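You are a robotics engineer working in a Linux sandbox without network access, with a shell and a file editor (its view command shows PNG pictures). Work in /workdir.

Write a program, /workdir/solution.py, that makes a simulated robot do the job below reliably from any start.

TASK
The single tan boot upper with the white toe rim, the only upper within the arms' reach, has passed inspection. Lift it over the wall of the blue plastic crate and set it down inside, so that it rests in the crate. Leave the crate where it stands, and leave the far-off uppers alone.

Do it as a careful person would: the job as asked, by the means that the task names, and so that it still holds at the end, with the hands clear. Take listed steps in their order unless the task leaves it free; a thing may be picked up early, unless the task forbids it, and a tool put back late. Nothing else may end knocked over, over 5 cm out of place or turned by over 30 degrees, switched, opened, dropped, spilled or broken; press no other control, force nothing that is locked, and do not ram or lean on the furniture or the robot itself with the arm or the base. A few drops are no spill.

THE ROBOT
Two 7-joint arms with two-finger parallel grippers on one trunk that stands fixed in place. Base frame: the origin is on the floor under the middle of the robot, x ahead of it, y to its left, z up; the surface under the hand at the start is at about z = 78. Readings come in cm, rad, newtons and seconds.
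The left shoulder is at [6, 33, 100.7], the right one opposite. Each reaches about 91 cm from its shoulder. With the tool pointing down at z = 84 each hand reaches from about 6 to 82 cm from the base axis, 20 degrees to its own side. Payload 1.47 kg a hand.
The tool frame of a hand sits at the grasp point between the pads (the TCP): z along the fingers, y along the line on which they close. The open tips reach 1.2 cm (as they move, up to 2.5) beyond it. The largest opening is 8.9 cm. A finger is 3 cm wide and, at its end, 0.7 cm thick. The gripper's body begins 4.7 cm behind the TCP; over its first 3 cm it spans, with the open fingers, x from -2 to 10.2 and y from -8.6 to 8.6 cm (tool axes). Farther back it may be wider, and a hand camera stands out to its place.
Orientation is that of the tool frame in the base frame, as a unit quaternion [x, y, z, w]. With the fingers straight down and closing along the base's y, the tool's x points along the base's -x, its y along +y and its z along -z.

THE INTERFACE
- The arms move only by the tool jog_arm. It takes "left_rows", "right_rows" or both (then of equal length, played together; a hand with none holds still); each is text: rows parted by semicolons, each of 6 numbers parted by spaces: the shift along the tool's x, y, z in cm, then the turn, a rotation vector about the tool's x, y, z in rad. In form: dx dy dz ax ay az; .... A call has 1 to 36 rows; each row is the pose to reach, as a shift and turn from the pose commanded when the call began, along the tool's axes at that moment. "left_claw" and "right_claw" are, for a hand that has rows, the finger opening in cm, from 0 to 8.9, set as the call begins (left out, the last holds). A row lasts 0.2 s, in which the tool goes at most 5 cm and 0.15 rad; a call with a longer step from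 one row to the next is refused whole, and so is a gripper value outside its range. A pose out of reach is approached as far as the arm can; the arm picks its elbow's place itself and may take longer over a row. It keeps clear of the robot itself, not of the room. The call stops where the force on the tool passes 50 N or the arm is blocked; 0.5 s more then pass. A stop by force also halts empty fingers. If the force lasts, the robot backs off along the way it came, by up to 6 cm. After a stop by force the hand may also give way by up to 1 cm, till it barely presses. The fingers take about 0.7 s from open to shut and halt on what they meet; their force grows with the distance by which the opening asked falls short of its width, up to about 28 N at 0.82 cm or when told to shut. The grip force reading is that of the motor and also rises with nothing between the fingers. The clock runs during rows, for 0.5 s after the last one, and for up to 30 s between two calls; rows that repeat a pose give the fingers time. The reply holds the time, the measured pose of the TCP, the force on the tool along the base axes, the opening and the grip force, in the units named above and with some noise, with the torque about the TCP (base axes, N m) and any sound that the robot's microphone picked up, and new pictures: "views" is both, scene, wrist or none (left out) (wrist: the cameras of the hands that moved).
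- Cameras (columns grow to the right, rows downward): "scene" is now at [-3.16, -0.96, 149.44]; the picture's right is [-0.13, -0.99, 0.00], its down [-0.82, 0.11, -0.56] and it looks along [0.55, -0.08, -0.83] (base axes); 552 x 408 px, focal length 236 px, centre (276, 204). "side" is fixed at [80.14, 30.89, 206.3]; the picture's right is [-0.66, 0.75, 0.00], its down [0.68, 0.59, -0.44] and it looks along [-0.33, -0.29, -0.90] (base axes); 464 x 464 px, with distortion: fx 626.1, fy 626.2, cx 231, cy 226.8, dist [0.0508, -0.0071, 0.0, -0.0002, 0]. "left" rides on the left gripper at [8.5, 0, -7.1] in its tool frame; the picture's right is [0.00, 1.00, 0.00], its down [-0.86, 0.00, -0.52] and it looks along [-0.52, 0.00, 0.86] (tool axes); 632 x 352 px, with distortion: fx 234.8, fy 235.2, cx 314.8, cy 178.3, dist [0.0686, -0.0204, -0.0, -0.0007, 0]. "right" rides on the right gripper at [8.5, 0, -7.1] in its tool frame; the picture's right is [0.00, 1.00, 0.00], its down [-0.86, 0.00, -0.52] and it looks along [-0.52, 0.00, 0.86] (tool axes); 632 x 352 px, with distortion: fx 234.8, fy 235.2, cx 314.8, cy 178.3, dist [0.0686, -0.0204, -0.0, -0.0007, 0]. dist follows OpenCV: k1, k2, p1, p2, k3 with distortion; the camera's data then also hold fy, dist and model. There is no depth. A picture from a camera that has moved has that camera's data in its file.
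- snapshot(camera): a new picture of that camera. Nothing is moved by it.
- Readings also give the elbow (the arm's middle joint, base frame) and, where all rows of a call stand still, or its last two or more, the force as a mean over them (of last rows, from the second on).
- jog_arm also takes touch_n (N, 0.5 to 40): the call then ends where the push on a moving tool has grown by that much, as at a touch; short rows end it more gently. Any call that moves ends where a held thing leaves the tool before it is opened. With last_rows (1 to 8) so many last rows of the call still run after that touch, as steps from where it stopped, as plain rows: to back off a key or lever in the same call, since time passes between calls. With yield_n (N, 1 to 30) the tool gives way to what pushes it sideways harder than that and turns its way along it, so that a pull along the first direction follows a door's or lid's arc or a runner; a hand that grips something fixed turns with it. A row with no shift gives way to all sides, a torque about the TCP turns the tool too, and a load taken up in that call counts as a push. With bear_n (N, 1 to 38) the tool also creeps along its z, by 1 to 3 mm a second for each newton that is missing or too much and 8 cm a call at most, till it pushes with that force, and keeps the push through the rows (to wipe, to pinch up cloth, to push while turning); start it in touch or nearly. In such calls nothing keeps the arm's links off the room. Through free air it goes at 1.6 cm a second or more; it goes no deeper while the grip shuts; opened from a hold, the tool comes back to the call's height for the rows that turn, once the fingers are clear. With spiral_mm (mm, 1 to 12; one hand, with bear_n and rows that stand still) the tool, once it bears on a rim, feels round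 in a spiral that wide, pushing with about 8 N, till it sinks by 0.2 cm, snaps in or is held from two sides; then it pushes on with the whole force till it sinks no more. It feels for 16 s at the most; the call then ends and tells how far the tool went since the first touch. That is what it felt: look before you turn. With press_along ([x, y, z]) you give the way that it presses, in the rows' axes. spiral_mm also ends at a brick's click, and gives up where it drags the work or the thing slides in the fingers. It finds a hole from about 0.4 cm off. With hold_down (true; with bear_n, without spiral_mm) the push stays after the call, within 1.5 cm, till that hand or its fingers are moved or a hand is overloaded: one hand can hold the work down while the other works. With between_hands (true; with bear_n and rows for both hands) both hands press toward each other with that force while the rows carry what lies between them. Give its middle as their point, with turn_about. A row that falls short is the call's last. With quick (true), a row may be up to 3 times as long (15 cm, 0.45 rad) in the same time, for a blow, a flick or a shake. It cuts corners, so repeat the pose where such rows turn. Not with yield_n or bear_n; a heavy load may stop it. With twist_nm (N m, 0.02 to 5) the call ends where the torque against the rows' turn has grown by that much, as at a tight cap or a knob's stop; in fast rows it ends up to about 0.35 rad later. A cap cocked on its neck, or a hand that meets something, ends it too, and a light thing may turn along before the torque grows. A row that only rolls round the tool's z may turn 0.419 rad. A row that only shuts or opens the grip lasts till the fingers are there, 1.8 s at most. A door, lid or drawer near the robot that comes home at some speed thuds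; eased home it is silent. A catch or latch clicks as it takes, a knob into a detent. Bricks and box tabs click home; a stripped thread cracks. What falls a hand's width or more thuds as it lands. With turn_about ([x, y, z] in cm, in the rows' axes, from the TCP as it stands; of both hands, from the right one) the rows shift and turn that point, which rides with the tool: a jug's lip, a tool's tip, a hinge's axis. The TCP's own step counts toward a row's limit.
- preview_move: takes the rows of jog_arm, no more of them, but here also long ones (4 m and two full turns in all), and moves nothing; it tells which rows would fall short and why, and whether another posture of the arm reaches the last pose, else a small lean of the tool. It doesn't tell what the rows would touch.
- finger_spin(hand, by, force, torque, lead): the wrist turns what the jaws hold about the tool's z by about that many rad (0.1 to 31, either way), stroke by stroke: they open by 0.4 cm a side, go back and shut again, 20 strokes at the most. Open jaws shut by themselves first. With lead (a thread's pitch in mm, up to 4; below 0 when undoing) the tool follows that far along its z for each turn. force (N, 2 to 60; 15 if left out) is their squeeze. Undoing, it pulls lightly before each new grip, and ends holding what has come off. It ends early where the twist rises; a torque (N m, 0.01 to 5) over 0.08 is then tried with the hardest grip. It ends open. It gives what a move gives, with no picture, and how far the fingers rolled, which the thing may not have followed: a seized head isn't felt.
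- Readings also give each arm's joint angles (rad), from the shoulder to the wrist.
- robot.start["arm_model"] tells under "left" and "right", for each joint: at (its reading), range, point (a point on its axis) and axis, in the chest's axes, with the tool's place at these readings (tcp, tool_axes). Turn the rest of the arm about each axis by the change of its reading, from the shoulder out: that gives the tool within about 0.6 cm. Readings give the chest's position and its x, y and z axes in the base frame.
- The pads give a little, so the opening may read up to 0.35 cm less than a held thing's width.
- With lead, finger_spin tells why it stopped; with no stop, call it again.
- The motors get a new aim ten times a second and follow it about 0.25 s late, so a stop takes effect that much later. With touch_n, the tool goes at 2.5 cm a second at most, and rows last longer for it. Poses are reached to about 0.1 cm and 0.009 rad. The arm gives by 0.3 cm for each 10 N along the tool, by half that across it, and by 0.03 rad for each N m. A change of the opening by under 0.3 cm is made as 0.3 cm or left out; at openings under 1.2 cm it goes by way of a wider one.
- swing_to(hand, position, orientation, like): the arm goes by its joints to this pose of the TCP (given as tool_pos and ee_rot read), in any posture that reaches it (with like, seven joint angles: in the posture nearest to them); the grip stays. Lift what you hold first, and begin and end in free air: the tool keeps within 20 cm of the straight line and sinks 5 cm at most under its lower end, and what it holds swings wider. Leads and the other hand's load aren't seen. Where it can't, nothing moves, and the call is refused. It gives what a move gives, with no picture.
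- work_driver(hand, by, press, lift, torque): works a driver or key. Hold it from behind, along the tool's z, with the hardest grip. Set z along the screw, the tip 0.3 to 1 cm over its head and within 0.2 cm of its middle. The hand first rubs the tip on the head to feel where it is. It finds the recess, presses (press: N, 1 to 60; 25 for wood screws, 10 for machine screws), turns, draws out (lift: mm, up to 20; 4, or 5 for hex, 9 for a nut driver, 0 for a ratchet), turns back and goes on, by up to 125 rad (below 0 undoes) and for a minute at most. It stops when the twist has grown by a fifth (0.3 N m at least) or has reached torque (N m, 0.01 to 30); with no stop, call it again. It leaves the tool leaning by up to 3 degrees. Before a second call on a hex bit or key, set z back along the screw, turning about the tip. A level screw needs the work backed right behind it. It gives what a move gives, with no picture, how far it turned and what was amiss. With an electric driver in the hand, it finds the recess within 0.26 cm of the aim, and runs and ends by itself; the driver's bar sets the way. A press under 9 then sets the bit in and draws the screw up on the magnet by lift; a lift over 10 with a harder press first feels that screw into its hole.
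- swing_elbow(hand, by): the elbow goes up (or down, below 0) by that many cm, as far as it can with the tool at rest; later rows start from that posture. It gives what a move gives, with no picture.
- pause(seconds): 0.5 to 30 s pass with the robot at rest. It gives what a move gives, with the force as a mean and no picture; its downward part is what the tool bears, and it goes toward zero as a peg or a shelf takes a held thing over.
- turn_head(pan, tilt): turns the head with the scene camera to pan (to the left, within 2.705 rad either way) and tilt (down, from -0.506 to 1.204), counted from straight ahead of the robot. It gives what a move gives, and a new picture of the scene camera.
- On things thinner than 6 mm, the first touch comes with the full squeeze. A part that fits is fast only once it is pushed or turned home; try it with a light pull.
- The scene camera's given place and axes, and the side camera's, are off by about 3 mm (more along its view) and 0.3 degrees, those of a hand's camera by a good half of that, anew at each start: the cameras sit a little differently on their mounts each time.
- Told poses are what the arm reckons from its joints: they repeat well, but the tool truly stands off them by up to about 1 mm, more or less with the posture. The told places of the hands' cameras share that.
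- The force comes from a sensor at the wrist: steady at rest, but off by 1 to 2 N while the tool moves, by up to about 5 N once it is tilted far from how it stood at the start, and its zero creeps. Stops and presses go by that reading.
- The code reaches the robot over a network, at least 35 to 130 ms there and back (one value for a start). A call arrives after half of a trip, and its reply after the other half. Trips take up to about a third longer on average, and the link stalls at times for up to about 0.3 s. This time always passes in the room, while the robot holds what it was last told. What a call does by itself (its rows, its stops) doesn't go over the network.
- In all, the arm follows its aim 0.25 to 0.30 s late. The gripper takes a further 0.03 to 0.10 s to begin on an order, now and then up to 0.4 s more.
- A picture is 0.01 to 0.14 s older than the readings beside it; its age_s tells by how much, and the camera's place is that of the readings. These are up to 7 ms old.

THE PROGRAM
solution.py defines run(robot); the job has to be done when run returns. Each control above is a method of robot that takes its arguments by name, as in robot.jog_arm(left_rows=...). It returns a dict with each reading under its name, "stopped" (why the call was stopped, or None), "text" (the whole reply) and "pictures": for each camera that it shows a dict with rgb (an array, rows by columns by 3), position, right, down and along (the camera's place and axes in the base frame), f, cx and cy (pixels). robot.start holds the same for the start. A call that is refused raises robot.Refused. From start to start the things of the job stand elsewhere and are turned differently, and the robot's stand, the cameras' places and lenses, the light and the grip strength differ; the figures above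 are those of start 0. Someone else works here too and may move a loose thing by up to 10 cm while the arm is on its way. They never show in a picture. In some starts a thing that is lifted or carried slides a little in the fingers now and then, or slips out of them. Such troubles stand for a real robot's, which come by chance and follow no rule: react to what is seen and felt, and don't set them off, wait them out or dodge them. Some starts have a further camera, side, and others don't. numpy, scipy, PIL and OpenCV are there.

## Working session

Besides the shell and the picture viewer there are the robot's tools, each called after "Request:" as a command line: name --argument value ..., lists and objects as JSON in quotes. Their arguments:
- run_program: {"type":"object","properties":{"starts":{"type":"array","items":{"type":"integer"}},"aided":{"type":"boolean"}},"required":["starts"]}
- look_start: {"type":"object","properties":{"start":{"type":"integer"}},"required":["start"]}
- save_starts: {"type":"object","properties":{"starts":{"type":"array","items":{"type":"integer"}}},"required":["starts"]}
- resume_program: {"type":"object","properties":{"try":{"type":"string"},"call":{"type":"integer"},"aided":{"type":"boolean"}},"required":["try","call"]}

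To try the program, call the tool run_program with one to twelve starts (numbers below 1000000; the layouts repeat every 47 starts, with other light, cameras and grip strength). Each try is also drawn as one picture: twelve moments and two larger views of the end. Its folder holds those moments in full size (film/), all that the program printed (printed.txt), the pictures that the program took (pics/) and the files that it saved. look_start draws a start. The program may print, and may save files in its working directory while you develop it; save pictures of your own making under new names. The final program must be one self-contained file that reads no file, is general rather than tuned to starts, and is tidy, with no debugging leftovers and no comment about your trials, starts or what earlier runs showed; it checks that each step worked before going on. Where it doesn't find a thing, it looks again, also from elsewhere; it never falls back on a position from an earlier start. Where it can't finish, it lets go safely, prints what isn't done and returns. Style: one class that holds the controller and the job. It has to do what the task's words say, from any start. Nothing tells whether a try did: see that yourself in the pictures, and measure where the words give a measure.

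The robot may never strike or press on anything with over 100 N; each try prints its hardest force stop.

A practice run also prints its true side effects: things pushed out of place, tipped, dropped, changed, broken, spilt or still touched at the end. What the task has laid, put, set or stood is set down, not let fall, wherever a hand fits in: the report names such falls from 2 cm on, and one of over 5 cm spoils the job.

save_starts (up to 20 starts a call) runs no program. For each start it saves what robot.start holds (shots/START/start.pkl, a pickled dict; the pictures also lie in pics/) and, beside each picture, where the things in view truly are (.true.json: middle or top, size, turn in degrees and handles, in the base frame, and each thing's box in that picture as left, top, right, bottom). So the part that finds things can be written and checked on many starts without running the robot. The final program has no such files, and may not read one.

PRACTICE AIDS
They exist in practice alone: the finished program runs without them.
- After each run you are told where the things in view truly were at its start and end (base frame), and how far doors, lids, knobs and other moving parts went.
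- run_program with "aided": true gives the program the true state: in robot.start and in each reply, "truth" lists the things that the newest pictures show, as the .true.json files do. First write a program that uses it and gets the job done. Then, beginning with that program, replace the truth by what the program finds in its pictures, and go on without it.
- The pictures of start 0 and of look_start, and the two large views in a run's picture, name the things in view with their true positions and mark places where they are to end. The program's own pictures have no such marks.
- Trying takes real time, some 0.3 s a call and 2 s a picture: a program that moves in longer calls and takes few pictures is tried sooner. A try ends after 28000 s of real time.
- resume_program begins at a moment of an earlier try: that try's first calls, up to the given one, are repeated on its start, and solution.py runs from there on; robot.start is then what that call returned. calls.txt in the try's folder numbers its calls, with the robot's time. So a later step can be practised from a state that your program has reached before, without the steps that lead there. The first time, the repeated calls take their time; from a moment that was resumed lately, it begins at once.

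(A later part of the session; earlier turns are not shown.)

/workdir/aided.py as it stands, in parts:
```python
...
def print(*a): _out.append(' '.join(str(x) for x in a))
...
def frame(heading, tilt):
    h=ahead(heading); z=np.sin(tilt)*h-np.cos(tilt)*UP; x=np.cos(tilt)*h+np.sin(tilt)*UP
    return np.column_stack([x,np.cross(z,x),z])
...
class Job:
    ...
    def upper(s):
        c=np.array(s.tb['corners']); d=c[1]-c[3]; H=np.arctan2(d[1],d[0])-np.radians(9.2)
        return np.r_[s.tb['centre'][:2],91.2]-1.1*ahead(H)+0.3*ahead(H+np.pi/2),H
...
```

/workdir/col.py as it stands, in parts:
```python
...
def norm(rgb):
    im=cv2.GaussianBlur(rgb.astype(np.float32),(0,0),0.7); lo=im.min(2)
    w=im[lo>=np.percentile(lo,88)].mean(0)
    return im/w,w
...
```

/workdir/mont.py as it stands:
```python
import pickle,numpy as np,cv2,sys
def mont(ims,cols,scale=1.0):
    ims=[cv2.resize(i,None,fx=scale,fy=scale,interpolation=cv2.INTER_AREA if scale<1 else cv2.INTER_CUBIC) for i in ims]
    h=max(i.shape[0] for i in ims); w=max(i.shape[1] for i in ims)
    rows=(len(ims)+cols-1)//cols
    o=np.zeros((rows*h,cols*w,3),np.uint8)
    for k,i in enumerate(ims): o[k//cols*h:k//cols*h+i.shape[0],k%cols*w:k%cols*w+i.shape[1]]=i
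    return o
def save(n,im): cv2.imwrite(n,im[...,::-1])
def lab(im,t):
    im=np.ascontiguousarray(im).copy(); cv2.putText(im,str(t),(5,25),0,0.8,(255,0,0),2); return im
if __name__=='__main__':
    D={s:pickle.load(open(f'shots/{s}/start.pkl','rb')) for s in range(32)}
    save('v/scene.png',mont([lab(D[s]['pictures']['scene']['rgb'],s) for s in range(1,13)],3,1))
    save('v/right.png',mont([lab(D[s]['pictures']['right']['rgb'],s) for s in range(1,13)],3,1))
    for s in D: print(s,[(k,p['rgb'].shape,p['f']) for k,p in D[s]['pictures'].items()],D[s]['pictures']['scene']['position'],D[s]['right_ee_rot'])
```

View /workdir/v/log.png

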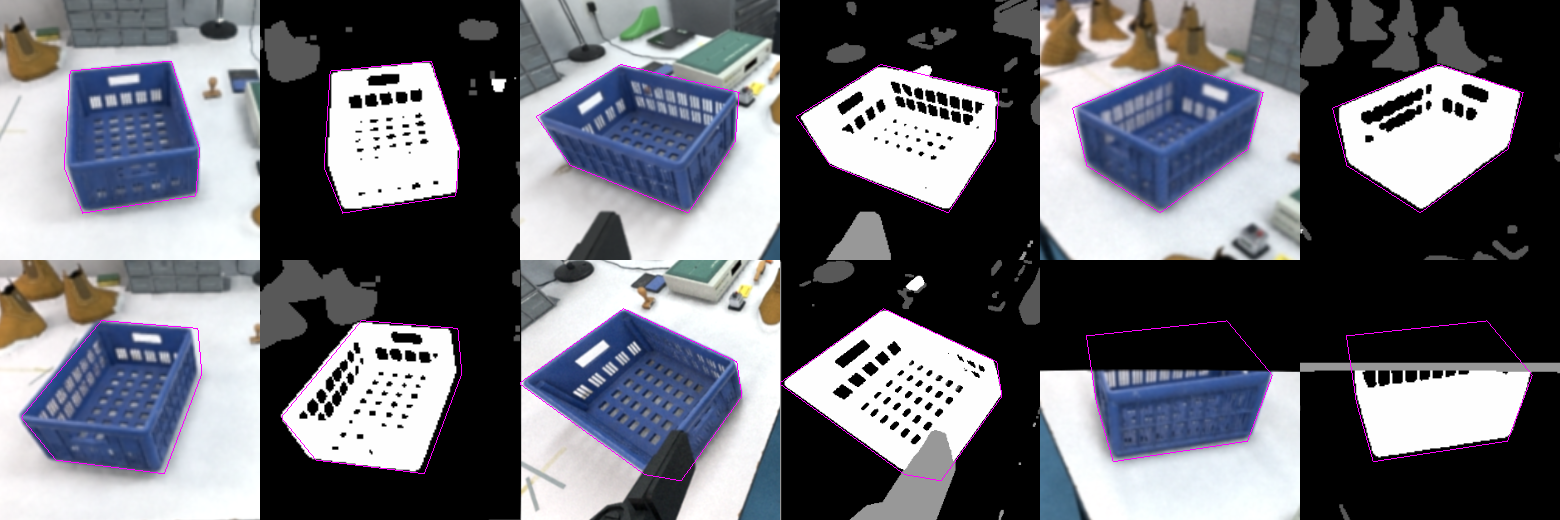

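```bash
cd /workdir; cat > main.py <<'E'
"""Lift the single boot upper over the wall of the blue crate and set it down inside.

The upper and the crate are found by fitting their outlines to the pictures of the head
camera and both hand cameras. The hand, the grip and the place in the crate are chosen
together, for reach and for room. Lengths are in cm, angles in rad, poses 4 x 4 matrices.
"""
import itertools

import cv2
import numpy as np
from scipy import ndimage
from scipy.spatial.transform import Rotation

UP = np.array([0.0, 0.0, 1.0])
TABLE, FLOOR, RIM = 78.0, 79.2, 95.0      # heights: table top, crate's floor, crate's rim
OUTER, INNER = np.array([20.0, 15.0]), np.array([18.1, 13.1])   # crate's half sizes
HEADROOM = 3.5                            # between the carried upper and the rim

SIDE = {"left": 1, "right": -1}
SHOULDER = {hand: np.array([6.0, 33.0 * side, 100.7]) for hand, side in SIDE.items()}
REACH = 64.0                              # from shoulder to wrist, arm all but straight
OPEN = 8.9

# The upper's own frame: x to the toe, z up, the origin on the ground under the collar.
# Level sections: height, x of the back, widest part and front, half width, taper.
SECTIONS = [(0.3, -8.1, 0.4, 11.0, 8.3, 0.25), (2.2, -7.7, 1.0, 15.6, 8.4, 0.25),
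            (5.0, -7.2, 1.1, 10.2, 6.9, 0.20), (8.0, -6.5, 0.6, 6.2, 5.2, 0.10),
            (11.5, -5.3, 0.0, 4.3, 3.6, 0.00), (14.5, -5.4, 0.0, 3.8, 2.5, -0.20)]
TOE_RIM = [(17.8, 0.0, 0.0), (15.5, 4.5, 0.0), (15.5, -4.5, 0.0)]
MIDDLE = np.array([1.0, 0.0, 6.6])
RESTING_ROLLS = (0.0, 1.85, -1.85)        # it stands, or lies on either side
# Where it can be pinched: the point, the way in, the closing line, the jaws' opening,
# and the turn by which it sags when it hangs from there.
SITES = [((-0.4, 0.0, 13.2), (0.0, 0.0, -1.0), (0.0, 1.0, 0.0), OPEN, (-0.1, 0.12, -0.3)),
         ((0.7, 7.2, 3.0), (0.0, -0.47, 0.88), (0.0, 0.88, 0.47), 7.0, (0.0, 0.0, 0.0)),
         ((0.7, -7.2, 3.0), (0.0, 0.47, 0.88), (0.0, -0.88, 0.47), 7.0, (0.0, 0.0, 0.0))]


def outline():
    """The upper's sections as rings of points."""
    angle = np.linspace(0, 2 * np.pi, 20, endpoint=False)
    cos, sin = np.cos(angle), np.sin(angle)
    return np.array([np.c_[wide + np.where(cos > 0, front - wide, wide - back) * cos,
                           half * sin * (1 - taper * abs(cos)), np.full(len(cos), z)]
                     for z, back, wide, front, half, taper in SECTIONS])


RINGS = outline()
SLICES = np.concatenate([RINGS[:-1], RINGS[1:]], axis=1)
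SKIN = np.vstack([*RINGS, TOE_RIM])
BOX = np.array([(x * (OUTER[0] - inset), y * (OUTER[1] - inset), z) for x in (-1, 1)
                for y in (-1, 1) for inset, z in ((0.8, TABLE), (0.3, RIM))])


def pose_of(position=(0, 0, 0), turn=(0, 0, 0)):
    pose = np.eye(4)
    pose[:3, :3], pose[:3, 3] = Rotation.from_rotvec(turn).as_matrix(), position
    return pose


def apply(pose, points):
    return np.asarray(points) @ pose[:3, :3].T + pose[:3, 3]


def shifted(pose, shift):
    return pose_of(shift) @ pose


def turned(pose, turn, about):
    return pose_of(about, turn) @ pose_of(-np.asarray(about)) @ pose


def unit(vector):
    return vector / max(np.linalg.norm(vector), 1e-9)


def wrap(angle):
    return (angle + np.pi) % (2 * np.pi) - np.pi


def tool_pose(position, heading, tilt, roll=0.0):
    """Fingers down, camera toward the heading; tilt lifts the fingers that way."""
    return pose_of(position, Rotation.from_euler("ZYX", [heading, -tilt, np.pi + roll]).as_rotvec())


def tool_angles(hand, pose):
    """Heading, tilt and roll of a tool, the heading within the sweep of that wrist."""
    heading, pitch, spin = Rotation.from_matrix(pose[:3, :3]).as_euler("ZYX")
    centre = -0.7 * SIDE[hand]
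    return np.array([centre + wrap(heading - centre), -pitch, wrap(spin - np.pi)])


def stretch(hand, position, pose):
    """How far the wrist is from the shoulder, with the tool turned as in pose."""
    arm = position - 24.7 * pose[:3, 2] - SHOULDER[hand]
    along = arm @ pose[:3, 2]
    across = np.sqrt(np.maximum((arm * arm).sum(-1) - along ** 2, 0))
    return np.hypot(along, across - 7.6)


def strain(hand, position, pose):
    """The cost of a posture: it grows as the arm straightens, folds up or winds its wrist."""
    length = stretch(hand, position, pose)
    arm = position - SHOULDER[hand]
    wind = abs(tool_angles(hand, pose)[0] - np.arctan2(arm[..., 1], arm[..., 0]))
    cost = np.maximum(length - 56, 0) ** 2 / 20 + np.maximum(28 - length, 0) + 0.2 * wind ** 2
    return np.where((length > REACH) | (wind > 2.2), np.inf, cost)


def drawn_in(hand, pose, limit=REACH - 2):
    """The pose, moved level toward the shoulder as far as the reach asks."""
    inward = unit((SHOULDER[hand] - pose[:3, 3]) * (1, 1, 0))
    for _ in range(50):
        if stretch(hand, pose[:3, 3], pose) <= limit:
            break
        pose = shifted(pose, inward)
    return pose


def gripper(opening):
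    """Points on the outside of the gripper, in the tool frame."""
    tip, knuckle = opening / 2 + 0.7, opening / 2 + 4.2
    rows = [(1.5, tip, 1.2), (-1.5, tip, 1.2), (2, knuckle, -4.7), (-2, knuckle, -4.7),
            (2, knuckle, -7.7), (-2, knuckle, -7.7), (10.2, 2.5, -4.7), (-4, 3, -9), (-4.5, 3, -15)]
    return np.array([(x, side * y, z) for x, y, z in rows for side in (-1, 1)])


def project(view, points):
    local = (points - view["at"]) @ view["axes"]
    return local[..., :2] / np.maximum(local[..., 2:], 2.0) * view["focal"] + view["centre"]


def sample(view, image, points, outside=0):
    """The image's values where the points are seen."""
    column, row = np.moveaxis(project(view, points), -1, 0)
    return ndimage.map_coordinates(image, [row, column], order=0, cval=outside)


def silhouette(pieces, shape):
    """The mask covered by convex pieces, each given by its points in the picture."""
    mask = np.zeros(shape, np.uint8)
    for piece in np.round(np.clip(pieces, -1500, 1500) * 16).astype(np.int32):
        cv2.fillConvexPoly(mask, cv2.convexHull(piece), 1, cv2.LINE_8, 4)
    return mask


def covered(view, image, pieces):
    """The sum of the image over the silhouette of convex pieces in the room."""
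    seen = project(view, pieces)
    low = np.maximum(np.floor(seen.min((0, 1))), 0).astype(int)
    high = np.minimum(np.ceil(seen.max((0, 1))) + 1, image.shape[::-1]).astype(int)
    if (high <= low).any():
        return 0.0
    window = image[low[1]:high[1], low[0]:high[0]]
    mask = silhouette(seen - low, window.shape)
    return cv2.mean(window, mask)[0] * cv2.countNonZero(mask)


def climb(score, pose, about, steps, rounds):
    """Shift and turn a pose, in ever smaller steps, while its score grows."""
    best = score(pose)
    moves = [sign * move for move in np.diag(steps) if move.any() for sign in (1, -1)]
    for size in 0.5 ** np.arange(rounds):
        for _ in range(10):
            before = best
            for move in moves:
                trial = shifted(turned(pose, size * move[3:], apply(pose, about)), size * move[:3])
                value = score(trial)
                if value > best:
                    best, pose = value, trial
            if best == before:
                break
    return best, pose


class Packer:
    """The controller and the job. A step that goes wrong raises RuntimeError."""

    def __init__(self, robot):
        self.robot = robot
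        self.state = dict(robot.start)
        self.views = []
        self.crate = None
        self.upper = None
        self.others = None      # places of the far-off uppers
        self.grip = None        # the grip in use, from shutting the jaws till opening them

    # ---- moving

    def command(self, name, **arguments):
        try:
            reply = getattr(self.robot, name)(**arguments)
        except self.robot.Refused as refusal:
            raise RuntimeError(f"{name} was refused: {refusal}") from refusal
        self.state.update(reply)
        return reply

    def tool(self, hand):
        turn = Rotation.from_quat(self.state[f"{hand}_ee_rot"]).as_rotvec()
        return pose_of(self.state[f"{hand}_tool_pos"], turn)

    @staticmethod
    def between(hand, start, goal, step, turn):
        """Poses from start to goal, at most a step and a turn apart."""
        first = np.r_[start[:3, 3], tool_angles(hand, start)]
        change = np.r_[goal[:3, 3], tool_angles(hand, goal)] - first
        count = int(max(np.linalg.norm(change[:3]) / step, np.linalg.norm(change[3:]) / turn)) + 1
        values = first + np.outer(np.arange(1, count + 1) / count, change)
        return [tool_pose(value[:3], *value[3:]) for value in values]

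    def rows(self, hand, poses):
        steps = np.linalg.inv(self.tool(hand)) @ np.array(poses)
        rows = np.c_[steps[:, :3, 3], Rotation.from_matrix(steps[:, :3, :3]).as_rotvec()]
        return {f"{hand}_rows": ";".join(" ".join(f"{v:.4f}" for v in row) for row in rows)}

    def jog(self, hand, goal, step=4.0, **options):
        """Move toward the goal and tell by how much the tool fell short of it."""
        poses = self.between(hand, self.tool(hand), goal, step, min(0.035 * step, 0.1))
        for first in range(0, len(poses), 28):
            rows = self.rows(hand, poses[first:first + 28])
            if self.command("jog_arm", **rows, **options)["stopped"]:
                break
        return np.linalg.norm(self.tool(hand)[:3, 3] - goal[:3, 3])

    def move(self, hand, goal, step=4.0, **options):
        if self.jog(hand, goal, step, **options) > 1.5:
            raise RuntimeError(f"the {hand} hand didn't get there: {self.state['stopped']}")

    def jaws(self, hand, opening):
        still = ";".join(["0 0 0 0 0 0"] * 5)
        self.command("jog_arm", **{f"{hand}_rows": still, f"{hand}_claw": opening})

    def reachable(self, hand, goals):
        stops = [self.tool(hand), *goals]
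        poses = [pose for start, goal in zip(stops, goals)
                 for pose in self.between(hand, start, goal, 25.0, 0.6)]
        return "every row is in reach" in self.command("preview_move", **self.rows(hand, poses))["text"]

    def rise(self, hand, height=RIM + 13):
        """Bring an empty hand above everything on the table."""
        tool = self.tool(hand)
        if tool[2, 3] < height - 1:
            self.jog(hand, drawn_in(hand, shifted(tool, (height - tool[2, 3]) * UP), REACH - 0.5), 2.5)

    def park(self, hand):
        """Put a hand out of the way, with its camera on the middle of the table."""
        goal = tool_pose((26, 46 * SIDE[hand], 122), -0.9 * SIDE[hand], 1.35)
        if np.allclose(self.tool(hand), goal, atol=0.5):
            return
        self.rise(hand)
        if self.jog(hand, goal) > 3 and not self.state["stopped"]:
            self.command("swing_to", hand=hand, position=goal[:3, 3].tolist(),
                         orientation=Rotation.from_matrix(goal[:3, :3]).as_quat().tolist())

    def make_room(self, hand):
        for other in SIDE:
            if other != hand:
                self.park(other)

    # ---- seeing

    def look(self):
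        self.views = [self.read(camera, self.command("snapshot", camera=camera)["pictures"][camera])
                      for camera in ("scene", *SIDE)]

    def read(self, camera, picture):
        """Balance a picture on the white table, straighten it and sort its pixels by colour."""
        image = cv2.GaussianBlur(picture["rgb"].astype(np.float32), (0, 0), 0.7)
        whiteness = image.min(2)
        image /= image[whiteness >= np.percentile(whiteness, 88)].mean(0)
        image = np.dstack([image, np.ones_like(whiteness)])
        view = {"at": np.array(picture["position"], float),
                "axes": np.column_stack([picture["right"], picture["down"], picture["along"]]),
                "focal": np.array([picture["f"], picture.get("fy", picture["f"])]),
                "centre": np.array([picture["cx"], picture["cy"]])}
        if "dist" in picture:
            lens = np.vstack([np.c_[np.diag(view["focal"]), view["centre"]], UP])
            image = cv2.undistort(image, lens, np.array(picture["dist"], float))
        red, green, blue, seen = np.moveaxis(image, 2, 0)
        low, high = image[..., :3].min(2), image[..., :3].max(2)
        view["light"] = low > 0.55
        view["tan"] = (red > 0.13) & (red < 0.72) & (blue < 0.62 * red) & (abs(green - 0.75 * red) < 0.15 * red)
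        view["blue"] = (blue > 0.14) & (blue > 1.45 * red) & (green - red < 0.45 * (blue - red))
        black = (high < 0.3) & (blue < 1.45 * red + 0.03)
        fringe = ndimage.binary_dilation(black | view["tan"], np.ones((3, 3)))
        view["dark"] = fringe & (low < 0.75) & ~view["tan"] & ~view["blue"]
        view["hidden"] = (seen < 0.99) | self.arms_mask(camera, view, seen.shape)
        if camera in SIDE:
            fingers = int(view["centre"][1] + 0.11 * view["focal"][1])
            view["hidden"][fingers:] |= view["dark"][fingers:]
        return view

    def arms_mask(self, camera, view, shape):
        mask = np.zeros(shape, np.uint8)
        for hand in SIDE.keys() - {camera}:
            wrist, palm = apply(self.tool(hand), [(0, 0, -27), (0, 0, -6)])
            joints = [SHOULDER[hand], np.array(self.state[f"{hand}_elbow"]), wrist, palm]
            for point in np.vstack([np.linspace(a, b, 9) for a, b in zip(joints, joints[1:])]):
                depth = (point - view["at"]) @ view["axes"][:, 2]
                if depth > 10:
                    centre = tuple(int(v) for v in project(view, point))
                    cv2.circle(mask, centre, int(7 * view["focal"][0] / depth), 1, -1)
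        return mask > 0

    def scorer(self, images, near, pieces):
        """A function that rates a pose by the evidence under its silhouettes, in square cm."""
        ranges = np.array([np.linalg.norm(near - view["at"]) for view in self.views])
        shares = np.minimum(1, 40 / ranges)
        weights = shares / shares.sum() * (ranges / [view["focal"][0] for view in self.views]) ** 2

        def score(pose):
            solid = np.maximum(apply(pose, pieces), (-np.inf, -np.inf, TABLE))
            return sum(weight * covered(view, image, solid)
                       for weight, view, image in zip(weights, self.views, images))
        return score

    def heaps(self, images, width, least):
        """Places over the table where the evidence of all the views heaps up, best first."""
        grid = np.stack(np.meshgrid(np.arange(16, 116, 2.0), np.arange(-84, 100, 2.0),
                                    np.arange(TABLE + 2, RIM + 8, 2.0), indexing="ij"), -1)
        votes = np.array([sample(view, image, grid) for view, image in zip(self.views, images)])
        solid = (votes.min(0) > -0.3) & (votes.max(0) > 0.9)
        mass = ndimage.gaussian_filter((solid * np.maximum(votes.sum(0), 0)).sum(2), width / 2)
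        peaks = (mass == ndimage.maximum_filter(mass, width + 1)) & (mass > least)
        return list(grid[:, :, 2][peaks][np.argsort(-mass[peaks])])

    def find_crate(self):
        images = [np.select([view["hidden"] | view["tan"] | view["dark"], view["blue"]], [-0.02, 1], -0.4)
                  .astype(np.float32) for view in self.views]
        places = self.heaps(images, 12, 1.0)[:2]
        if not places:
            return False
        seeds = [pose_of(place * (1, 1, 0), yaw * UP) for place in places
                 for yaw in np.arange(0, np.pi, np.pi / 6)]
        if self.crate is not None:
            seeds.append(self.crate)
        score = self.scorer(images, places[0], BOX[None])
        fits = [climb(score, seed, (0, 0, 0), (4, 4, 0, 0, 0, 0.25), 2) for seed in seeds]
        value, crate = climb(score, max(fits, key=lambda fit: fit[0])[1], (0, 0, 0), (1, 1, 0, 0, 0, 0.06), 3)
        if value < 300:
            return False
        self.crate = crate
        return True

    def upper_evidence(self):
        """Per view, how much each pixel speaks for the upper; the crate may be hiding it."""
        images = []
        for view in self.views:
            crate = silhouette(project(view, apply(self.crate, BOX[None])), view["tan"].shape) > 0
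            images.append(np.select([view["tan"], view["hidden"], view["dark"], crate],
                                    [1, 0, 0.4, -0.25], -1).astype(np.float32))
        return images

    def fit_upper(self, images, seeds):
        """The best pose near one of the seeds, or None where that doesn't look like the upper."""
        near = apply(seeds[0], MIDDLE)
        score = self.scorer(images, near, SLICES)
        seeds = sorted(seeds, key=score, reverse=True)[:12]
        fits = [climb(score, seed, MIDDLE, (3, 3, 0, 0, 0, 0.3), 2) for seed in seeds]
        fits.sort(key=lambda fit: -fit[0])
        level, plain = climb(score, fits[0][1], MIDDLE, (1, 1, 0, 0, 0, 0.08), 3)
        value, pose = max((climb(score, fit[1], MIDDLE, (1.5, 1.5, 1.5, 0.15, 0.15, 0.15), 3)
                           for fit in fits[:4]), key=lambda fit: fit[0])
        if self.grip is None and plain[2, 2] > 0.999 and level > 0.93 * value:
            value, pose = level, plain
        most = self.scorer([abs(image) for image in images], near, SLICES)(pose)
        self.note("fit", value, most, level)
        return pose if value > max(20, 0.4 * most) else None

    def find_upper(self):
        """The upper is the one nearest to the robot; the rest are noted, to be left alone."""
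        images = self.upper_evidence()
        places = self.heaps(images, 8, 0.8)
        if self.others is None:
            self.others = [place for place in places if np.hypot(*place[:2]) > 80 and place[1] > 45]
        places = [place for place in places if np.hypot(*place[:2]) < 100 and place[1] < 70
                  and all(np.linalg.norm(place - other) > 18 for other in self.others)]
        for place in places[:3]:
            ground = FLOOR if self.inset(place) > 0 else TABLE
            seeds = []
            for roll, yaw in itertools.product(RESTING_ROLLS, np.arange(0, 2 * np.pi, np.pi / 9)):
                seed = pose_of(turn=yaw * UP) @ pose_of(turn=(roll, 0, 0))
                middle = np.r_[place[:2], ground + (5.0 if roll else MIDDLE[2])]
                seeds.append(shifted(seed, middle - apply(seed, MIDDLE)))
            pose = self.fit_upper(images, seeds)
            if pose is not None:
                self.upper = pose
                return True
        return False

    def observe(self):
        self.look()
        return self.find_crate() and self.find_upper()

    def look_down_on(self, place):
        hand = min(SIDE, key=lambda side: np.linalg.norm(place - SHOULDER[side]))
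        outward = unit((place - SHOULDER[hand]) * (1, 1, 0))
        goal = tool_pose(np.r_[place[:2], RIM + 21] - 10 * outward, np.arctan2(outward[1], outward[0]), 0.8)
        self.make_room(hand)
        self.rise(hand)
        self.jog(hand, drawn_in(hand, goal))
        return self.observe()

    def search(self):
        """Find both things, from the parking places or else from over the table."""
        for hand in SIDE:
            self.park(hand)
        self.command("turn_head", pan=0.0, tilt=0.8)
        if self.observe():
            middle = apply(self.upper, MIDDLE)
            if self.inset(middle) < -3 or self.look_down_on(middle):
                return True
        places = [] if self.crate is None else [self.crate[:3, 3] + TABLE * UP]
        places += [np.array([x, y, TABLE]) for x, y in ((50, -35), (55, 0), (55, 35), (80, -20))]
        return any(self.look_down_on(place) for place in places)

    # ---- planning

    def inset(self, points, half=INNER):
        """How far points lie inside the crate's walls, seen from above; below 0 outside."""
        return (half - abs(apply(np.linalg.inv(self.crate), points)[..., :2])).min(-1)

    def rests_in_crate(self):
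        skin = apply(self.upper, SKIN)
        return self.inset(skin).min() > -2.5 and skin[:, 2].min() < FLOOR + 2.5

    def clearance(self, points, inside):
        """How far points on one side of the crate's wall keep from it, sideways or above."""
        sideways = self.inset(points) if inside else -self.inset(points, OUTER)
        return np.maximum(sideways, points[..., 2] - RIM).min(-1)

    def grips(self):
        """All the ways to pinch the upper as it lies, cheapest first."""
        grips = []
        for point, way_in, line, opening, sag in SITES:
            point = apply(self.upper, point)
            way_in, line, sag = np.array([way_in, line, sag]) @ self.upper[:3, :3].T
            if way_in[2] > -0.2 or point[2] < TABLE + 6:
                continue
            across = np.arctan2(line[1], line[0])
            for hand, side, tilt, roll in itertools.product(
                    SIDE, (-1, 1), (0.0, 0.25, 0.45, 0.62, 0.8), (0.0, -0.2, 0.2, -0.4, 0.4)):
                tool = tool_pose(point, across + side * np.pi / 2, tilt, roll)
                bend = np.cross(line, tool[:3, 1]) * np.sign(line @ tool[:3, 1])
                bend = unit(bend) * np.arcsin(min(np.linalg.norm(bend), 1))
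                hanging = turned(self.upper, sag + bend, point)
                grip = {"hand": hand, "tool": tool, "opening": opening,
                        "hover": shifted(tool, 8 * UP - 4 * tool[:3, 2]),
                        "resting": np.linalg.inv(tool) @ self.upper,
                        "hanging": np.linalg.inv(tool) @ hanging}
                gap = self.clearance(apply(tool, gripper(opening)), self.inset(point) > -1)
                top = self.lifted(grip, tool)
                pulled = np.r_[top[:2, 3] - point[:2], 0]
                rubs = pulled.any() and self.inset(apply(hanging, SKIN) + pulled, OUTER).max() > -1
                grip["cost"] = (strain(hand, np.array([point, grip["hover"][:3, 3]]), tool).max()
                                + (8 if sag.any() else 3) * np.linalg.norm(bend) + abs(tilt - 0.55)
                                + 2 * max(2 - gap, 0) ** 2 + 0.1 * np.linalg.norm(pulled) + 6 * rubs)
                if np.isfinite(grip["cost"]) and gap > -0.5 and way_in @ tool[:3, 2] > 0.3:
                    grips.append(grip)
        return sorted(grips, key=lambda grip: grip["cost"])

    @staticmethod
    def climb_needed(grip, tool):
        """How far the tool has to rise for the hanging upper to pass over the rim."""
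        return RIM + HEADROOM - apply(tool @ grip["hanging"], SKIN)[:, 2].min()

    def lifted(self, grip, tool):
        return drawn_in(grip["hand"], shifted(tool, max(self.climb_needed(grip, tool), 0) * UP))

    def berth(self, grip):
        """The cost and the tool's pose of the best place for the upper on the crate's floor."""
        hand, start = grip["hand"], grip["tool"]
        depth = start[2, 3] - max(apply(start @ grip["resting"], SKIN)[:, 2].min(), TABLE)
        start = shifted(start, (FLOOR + depth) * UP - start[:3, 3])
        rise = self.climb_needed(grip, start) * UP
        load = np.vstack([apply(grip[shape], SKIN) for shape in ("resting", "hanging")])
        nudges = np.array(list(itertools.product(np.arange(-6, 6.1, 0.75), np.arange(-4, 4.1, 0.5))))
        best = (np.inf, None)
        for yaw in np.radians(np.arange(0, 360, 5)):
            local = pose_of(turn=yaw * UP) @ start
            extent = apply(local, load)[:, :2]
            low, high = extent.min(0), extent.max(0)
            room = INNER - (high - low) / 2 - abs(nudges)
            fits = room.min(1) > 0
            if not fits.any():
                continue
            tool = self.crate @ shifted(local, np.r_[-(low + high) / 2, 0])
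            shifts = nudges[fits] @ self.crate[:3, :2].T
            gap = self.clearance(apply(tool, gripper(grip["opening"])) + shifts[:, None], True)
            places = tool[:3, 3] + shifts
            cost = (np.maximum(strain(hand, places, tool), strain(hand, places + rise, tool))
                    + (np.maximum(4 - room[fits], 0) ** 2).sum(1) / 2
                    + np.where(gap > 0, 2 * np.maximum(2 - gap, 0) ** 2, np.inf))
            if cost.min() < best[0]:
                best = (cost.min(), shifted(tool, shifts[cost.argmin()]))
        return best

    def staging_place(self, grip):
        """The tool's pose for setting the upper on bare table, within reach of both arms."""
        hand, tool = grip["hand"], grip["tool"]
        shifts = np.array(list(itertools.product(np.arange(-30, 31, 2.0), np.arange(-50, 51, 2.0), [0])))
        skin = apply(self.upper, SKIN)
        foot = np.c_[skin[:, :2], np.full(len(skin), TABLE)] + shifts[:, None]
        free = self.inset(foot, OUTER).max(1) < -3
        for view in self.views:
            things = [silhouette(project(view, pieces), view["light"].shape)
                      for pieces in (apply(self.upper, SKIN[None]), apply(self.crate, BOX[None]))]
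            bare = view["light"] | view["hidden"] | ndimage.binary_dilation(sum(things), iterations=4)
            free &= sample(view, ndimage.binary_erosion(bare, iterations=2, border_value=1), foot, 1).all(1)
        places = tool[:3, 3] + shifts
        farthest = np.max([np.linalg.norm(places - shoulder, axis=1) for shoulder in SHOULDER.values()], 0)
        cost = np.where(free & (np.linalg.norm(shifts, axis=1) > 5), farthest + strain(hand, places, tool), np.inf)
        return shifted(tool, shifts[cost.argmin()]) if np.isfinite(cost.min()) else None

    def plan(self):
        """The best grip that an arm can carry through; failing that, one for a move on the table."""
        grips, totals = self.grips(), []
        for grip in grips:
            if len(totals) >= 8 and grip["cost"] > sorted(total for total, _ in totals)[7]:
                break
            cost, grip["goal"] = self.berth(grip)
            totals.append((grip["cost"] + cost, grip))
        for total, grip in sorted(totals, key=lambda entry: entry[0])[:8]:
            self.note("plan", total, grip)
            if np.isfinite(total) and self.workable(grip):
                return dict(grip, staging=False)
        for grip in grips[:4]:
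            grip["goal"] = self.staging_place(grip)
            if grip["goal"] is not None and self.workable(grip):
                return dict(grip, staging=True)
        raise RuntimeError("neither arm can take the upper where it lies")

    def workable(self, grip):
        tool, goal = grip["tool"], grip["goal"]
        above = shifted(goal, self.climb_needed(grip, goal) * UP)
        return self.reachable(grip["hand"], [grip["hover"], tool, self.lifted(grip, tool), above, goal])

    # ---- the job

    def approach(self):
        """Bring open jaws round the upper, following it if it turns out to be elsewhere."""
        for _ in range(5):
            grip = self.plan()
            hand = grip["hand"]
            self.make_room(hand)
            self.rise(hand, grip["hover"][2, 3] - 2)
            self.move(hand, grip["hover"], **{f"{hand}_claw": grip["opening"]})
            if not self.observe():
                raise RuntimeError("lost sight of the upper")
            tool = self.upper @ np.linalg.inv(grip["resting"])
            if np.linalg.norm(tool[:3, 3] - grip["tool"][:3, 3]) < 2.5 and tool[:3, 1] @ grip["tool"][:3, 1] > 0.96:
                grip["tool"] = shifted(grip["tool"], tool[:3, 3] - grip["tool"][:3, 3])
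                self.move(hand, shifted(grip["tool"], 6 * UP - 3 * grip["tool"][:3, 2]), 2.0, touch_n=10)
                self.move(hand, grip["tool"], 1.5, touch_n=10)
                return grip
        raise RuntimeError("the upper doesn't keep still")

    def pick_up(self, grip):
        hand, tool = grip["hand"], grip["tool"]
        if self.observe():
            point = (self.upper @ np.linalg.inv(grip["resting"]))[:3, 3]
            self.note("between", point - tool[:3, 3])
            if np.linalg.norm((point - tool[:3, 3])[:2]) > 2.5:
                raise RuntimeError("the upper isn't between the jaws")
        self.grip = grip
        self.jaws(hand, 0.0)
        self.move(hand, shifted(tool, 6 * UP), 1.5)
        self.move(hand, self.lifted(grip, tool), 2.5)
        self.check_load()
        if self.climb_needed(grip, self.tool(hand)) > 1:
            self.move(hand, self.lifted(grip, self.tool(hand)), 2.0)

    def check_load(self):
        """See that the upper is in the jaws, how it hangs there, and where the crate is now."""
        grip, tool = self.grip, self.tool(self.grip["hand"])
        self.look()
        self.find_crate()
        pose = self.fit_upper(self.upper_evidence(), [tool @ grip["hanging"], tool @ grip["resting"]])
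        if pose is None or np.linalg.norm(apply(pose, SKIN) - tool[:3, 3], axis=1).min() > 6:
            grip["lost"] = True
            raise RuntimeError("the upper isn't in the jaws")
        grip["hanging"] = np.linalg.inv(tool) @ pose
        self.note("hang", pose)

    def carry_to_crate(self):
        """Bring the upper over its place, till a look from there finds nothing to correct."""
        grip, hand = self.grip, self.grip["hand"]
        for attempt in range(4):
            cost, goal = self.berth(grip)
            self.note("berth", cost, goal)
            if goal is None:
                raise RuntimeError("the crate is out of reach with this grip")
            above = shifted(goal, self.climb_needed(grip, goal) * UP)
            far = np.linalg.norm(above[:3, 3] - self.tool(hand)[:3, 3]) > 4
            self.move(hand, above, 2.5)
            if attempt and not far:
                break
            self.check_load()
        return goal

    def set_down(self, goal):
        """Lower the upper till the ground bears it."""
        hand = self.grip["hand"]
        self.jog(hand, shifted(goal, 3 * UP), 2.0, touch_n=8)
        self.jog(hand, shifted(goal, -0.5 * UP), 0.5, touch_n=6)
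        if self.tool(hand)[2, 3] > goal[2, 3] + 3:
            raise RuntimeError("the upper met something on the way down")

    def let_go(self):
        hand, opening = self.grip["hand"], self.grip["opening"]
        self.jaws(hand, opening)
        self.grip = None
        tool = self.tool(hand)
        self.jog(hand, drawn_in(hand, shifted(tool, 8 * UP - 4 * tool[:3, 2]), REACH), 1.5)

    def transfer(self):
        grip = self.approach()
        self.pick_up(grip)
        if grip["staging"]:
            goal = grip["goal"]
            self.move(grip["hand"], self.lifted(grip, goal), 2.5)
        else:
            goal = self.carry_to_crate()
        self.set_down(goal)
        self.let_go()

    def recover(self):
        """Empty the hand safely: an upper that is still held goes back where it was taken."""
        grip = self.grip
        if grip is None:
            return
        hand = grip["hand"]
        try:
            if not grip.get("lost"):
                self.check_load()
                if self.inset(self.tool(hand)[:3, 3], OUTER) > -15:
                    self.jog(hand, self.lifted(grip, self.tool(hand)), 2.5)
                    self.jog(hand, self.lifted(grip, grip["tool"]), 2.5)
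                self.jog(hand, shifted(grip["tool"], 6 * UP), 2.5)
                self.set_down(grip["tool"])
        except RuntimeError as trouble:
            print(f"While putting the upper back: {trouble}")
        self.let_go()

    def run(self):
        reason = "the upper doesn't rest in the crate"
        for attempts_left in range(6, -1, -1):
            try:
                if not self.search():
                    reason = "the upper or the crate is nowhere to be seen"
                    break
                if self.rests_in_crate():
                    reason = None
                    break
                if attempts_left:
                    self.transfer()
            except RuntimeError as trouble:
                print(f"Starting over: {trouble}")
                self.recover()
        for hand in SIDE:
            self.rise(hand)
        print("Done: the upper rests in the crate." if reason is None else f"Not done: {reason}.")

    def note(self, *a): pass


def run(robot):
    Packer(robot).run()
E
cat > offline.py <<'E'
import sys,glob,time,pickle
import numpy as np
from main import *
import vis
from mont import *
class Fake:
    start={}; Refused=KeyError
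class Off(Packer):
    def note(s,*a): s.notes.append(a)
def setup(P,raw):
    P.notes=[]; P.views=[]
    for c,p,r in raw:
        P.state.update(r); v=P.read(c,p); v['im']=vis.read(c,p,r)['im']; v['f']=v['focal']; P.views.append(v)
def cerr(P,tc): return (P.crate[:2,3]-tc['top'][:2]).round(1), round((np.degrees(np.arctan2(P.crate[1,0],P.crate[0,0]))-tc['yaw']+90)%180-90,1)
if __name__=='__main__':
  for d in sorted(glob.glob('runs/00[56]_*')):
    L=vis.load(d); P=Off(Fake())
    for t in sys.argv[1].split(','):
        if t not in L: continue
        raw=L[t]['raw']
        if t=='near': raw=[x for x in L['after']['raw'] if x[0]!=raw[0][0]]+raw[:1]
        setup(P,raw); t0=time.time(); a=P.find_crate(); b=P.find_upper(); tb=L[t]['tb']
        print(d[5:],t,a,*cerr(P,L[t]['tc']),b,(apply(P.upper,MIDDLE)-tb['centre']).round(1),'yaw',round(np.degrees(np.arctan2(P.upper[1,0],P.upper[0,0]))),P.upper[2,:3].round(2),[np.round(n[1:]).astype(int).tolist() for n in P.notes],'in' if P.rests_in_crate() else '','%.1fs'%(time.time()-t0),len(P.others))
E
python3 offline.py survey,view2,end,after,near
```

```text
005_start1 survey True [0.2 0.1] 0.3 True [-0.1  0.2  0. ] yaw 77 [0. 0. 1.] [[207, 221, 207]]  0.2s 3
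005_start1 view2 True [-0.   0.1] 0.3 True [0.2 0.2 0. ] yaw 77 [0. 0. 1.] [[157, 204, 157]]  0.3s 3
005_start1 end True [ 0.2 -0.1] 0.3 True [ 0.5 -0.6  0. ] yaw 42 [0. 0. 1.] [[128, 149, 128]] in 0.3s 3
005_start20 survey True [-0.  0.] -0.8 True [-0.3  0.1  0. ] yaw 76 [0. 0. 1.] [[199, 214, 199]]  0.2s 4
005_start20 view2 True [-0.  0.] 0.0 True [-0.3  0.1  0. ] yaw 76 [0. 0. 1.] [[171, 206, 171]]  0.2s 4
005_start20 end True [-0.3 -0.2] 0.0 True [ 0.3 -0.1  0. ] yaw 61 [0. 0. 1.] [[119, 158, 119]] in 0.3s 4
005_start3 survey True [0. 0.] -0.7 True [-0.   0.1  0. ] yaw 79 [0. 0. 1.] [[200, 217, 200]]  0.2s 4
005_start3 view2 False [0. 0.] -0.7 True [-0.  -0.1  0. ] yaw 78 [0. 0. 1.] [[160, 185, 160]]  0.3s 4
005_start3 end True [ 0.  -0.2] -1.6 True [0.8 0.4 0. ] yaw 125 [0. 0. 1.] [[119, 166, 119]] in 0.3s 4
005_start31 survey True [ 0.  -0.2] -0.9 True [-0.3  0.1  0. ] yaw 88 [0. 0. 1.] [[221, 233, 221]]  0.2s 2
005_start31 view2 False [ 0.  -0.2] -0.9 True [0.2 0.1 0. ] yaw 91 [0. 0. 1.] [[180, 204, 180]]  0.2s 2
005_start31 end True [ 0.2 -0.2] -0.9 True [-1.4  1.6  3.8] yaw -26 [ 0. -0.  1.] [[108, 170, 98]]  0.3s 2
005_start7 survey True [0.1 0.5] 0.6 True [0.2 0.1 0. ] yaw 83 [0. 0. 1.] [[215, 230, 215]]  0.2s 3
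005_start7 view2 False [0.1 0.5] 0.6 True [0.4 0.1 0. ] yaw 86 [0. 0. 1.] [[168, 194, 168]]  0.2s 3
005_start7 end True [ 0.4 -0. ] -0.3 True [0.6 0.2 0. ] yaw 123 [0. 0. 1.] [[122, 167, 122]] in 0.2s 3
005_start8 survey True [-0.1 -0.1] -0.0 True [0.2 0.3 0. ] yaw 84 [0. 0. 1.] [[208, 227, 208]]  0.2s 3
005_start8 view2 False [-0.1 -0.1] -0.0 True [0.2 0.3 0. ] yaw 83 [0. 0. 1.] [[162, 192, 162]]  0.2s 3
005_start8 end True [0.4 0.1] -1.0 True [-3.1  0.9  0. ] yaw -2 [0. 0. 1.] [[115, 166, 115]] in 0.3s 3
006_start11 survey True [0.  0.2] -0.0 True [0.  0.1 0. ] yaw 89 [0. 0. 1.] [[164, 185, 164]]  0.2s 3
006_start11 view2 True [0.2 0.2] 0.8 True [-0.   0.1  0. ] yaw 88 [0. 0. 1.] [[149, 184, 149]]  0.2s 3
006_start11 after True [ 0.  -0.1] -0.0 True [-0.6  1.1 -0.1] yaw -22 [ 0.02  0.95 -0.32] [[95, 135, 94]]  0.2s 3
006_start11 near True [-0.2 -0.6] -0.0 True [-0.6  0.7 -0.1] yaw -21 [ 0.01  0.97 -0.24] [[86, 111, 87]]  0.2s 3
006_start14 survey True [0.2 0.6] 0.8 True [0.2 0.2 0. ] yaw 74 [0. 0. 1.] [[197, 218, 197]]  0.2s 4
006_start14 view2 True [0.2 0.3] 0.8 True [0.2 0.5 0. ] yaw 74 [0. 0. 1.] [[168, 202, 168]]  0.2s 4
006_start14 after True [0.2 0.6] 0.8 True [-12.1 -57.4  76. ] yaw 166 [ 0.34  0.82 -0.46] [[62, 80, 57]]  0.2s 4
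006_start14 near True [0.2 0.6] 0.8 True [-13.2 -55.5  76.8] yaw 137 [-0.02  0.92 -0.4 ] [[189, 250, 188]]  0.3s 4
006_start17 survey True [-0.3  0.2] 0.4 True [-0.3  0.3  0. ] yaw 79 [0. 0. 1.] [[194, 201, 194]]  0.2s 3
006_start17 view2 False [-0.3  0.2] 0.4 True [-0.1  0.1  0. ] yaw 79 [0. 0. 1.] [[165, 185, 165]]  0.2s 3
006_start17 after True [-0.1  0.2] 0.4 True [-0.2  0.2  0. ] yaw 126 [0. 0. 1.] [[202, 209, 202]]  0.2s 3
006_start17 near True [-0.3 -0.1] -0.4 True [0.1 0.2 0. ] yaw 127 [0. 0. 1.] [[199, 207, 199]]  0.2s 3
006_start2 survey True [0.3 0.1] 1.1 True [ 0.2 -0.2  0. ] yaw 86 [0. 0. 1.] [[182, 195, 182]]  0.2s 4
006_start2 view2 True [0.1 0.1] 1.1 True [ 0.2 -0.2  0. ] yaw 85 [0. 0. 1.] [[161, 191, 161]]  0.2s 4
006_start2 after True [ 0.3 -0.2] 1.1 True [-0.2  0.4 -0. ] yaw -32 [-0.17  0.91 -0.38] [[116, 144, 113]]  0.2s 4
006_start2 near True [ 0.1 -0.2] 1.1 True [-0.5  0.  -0.4] yaw -35 [-0.06  0.96 -0.28] [[77, 111, 76]]  0.2s 4
006_start21 survey True [-0.   0.1] 1.0 True [ 0.2 -0.3  0. ] yaw 79 [0. 0. 1.] [[179, 198, 179]]  0.2s 3
006_start21 view2 False [-0.   0.1] 1.0 True [-0. -0.  0.] yaw 78 [0. 0. 1.] [[160, 184, 160]]  0.2s 3
006_start21 after True [-0.5  0.1] 1.0 True [0.4 0.6 0.2] yaw 177 [-0.07 -0.96 -0.28] [[148, 193, 147]]  0.2s 3
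006_start21 near True [-0.8 -0.4] 1.0 True [0.4 0.2 0.6] yaw 177 [-0.   -0.97 -0.24] [[151, 181, 151]]  0.2s 3
006_start26 survey True [-0.6  0.1] 0.2 True [-0.2  0.2  0. ] yaw 88 [0. 0. 1.] [[195, 205, 195]]  0.2s 2
006_start26 view2 True [-0.6  0.1] 0.2 True [-0.2  0.2  0. ] yaw 85 [0. 0. 1.] [[173, 194, 173]]  0.2s 2
006_start26 after True [-0.6  0.1] 0.2 True [-0.5  0.6 -0.4] yaw -23 [-0.08  0.96 -0.28] [[111, 140, 109]]  0.2s 2
006_start26 near True [-0.1  0.1] 0.2 True [-0.5  0.3 -0.8] yaw -21 [-0.2   0.92 -0.34] [[78, 107, 76]]  0.2s 2
006_start5 survey True [-0.1  0.1] 0.5 True [-0.3  0.5  0. ] yaw 78 [0. 0. 1.] [[195, 209, 195]]  0.2s 4
006_start5 view2 True [0.2 0.1] 0.5 True [0.1 0.2 0. ] yaw 81 [0. 0. 1.] [[169, 196, 169]]  0.2s 4
006_start5 after True [-0.3  0.1] 1.4 True [-0.   0.4  0.6] yaw 175 [-0.11 -0.96 -0.24] [[164, 198, 162]]  0.2s 4
006_start5 near True [-0.1  0.3] 0.5 True [ 0.8 -0.1 -0.2] yaw 175 [-0.07 -0.95 -0.32] [[129, 172, 128]]  0.3s 4
006_start9 survey True [0.5 0.3] -0.4 True [0.4 0.1 0. ] yaw 82 [0. 0. 1.] [[172, 186, 172]]  0.2s 3
006_start9 view2 True [0.7 0.3] -0.4 True [0.4 0.1 0. ] yaw 83 [0. 0. 1.] [[150, 182, 150]]  0.2s 3
006_start9 after True [0.5 0.3] -0.4 True [ 0.9 -0.1  1. ] yaw -7 [-0.19 -0.94 -0.28] [[60, 120, 59]] in 0.2s 3
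006_start9 near True [0.2 0.1] -0.4 True [ 0.1 -0.1  1. ] yaw -9 [-0.06 -0.93 -0.36] [[105, 136, 103]] in 0.2s 3
```

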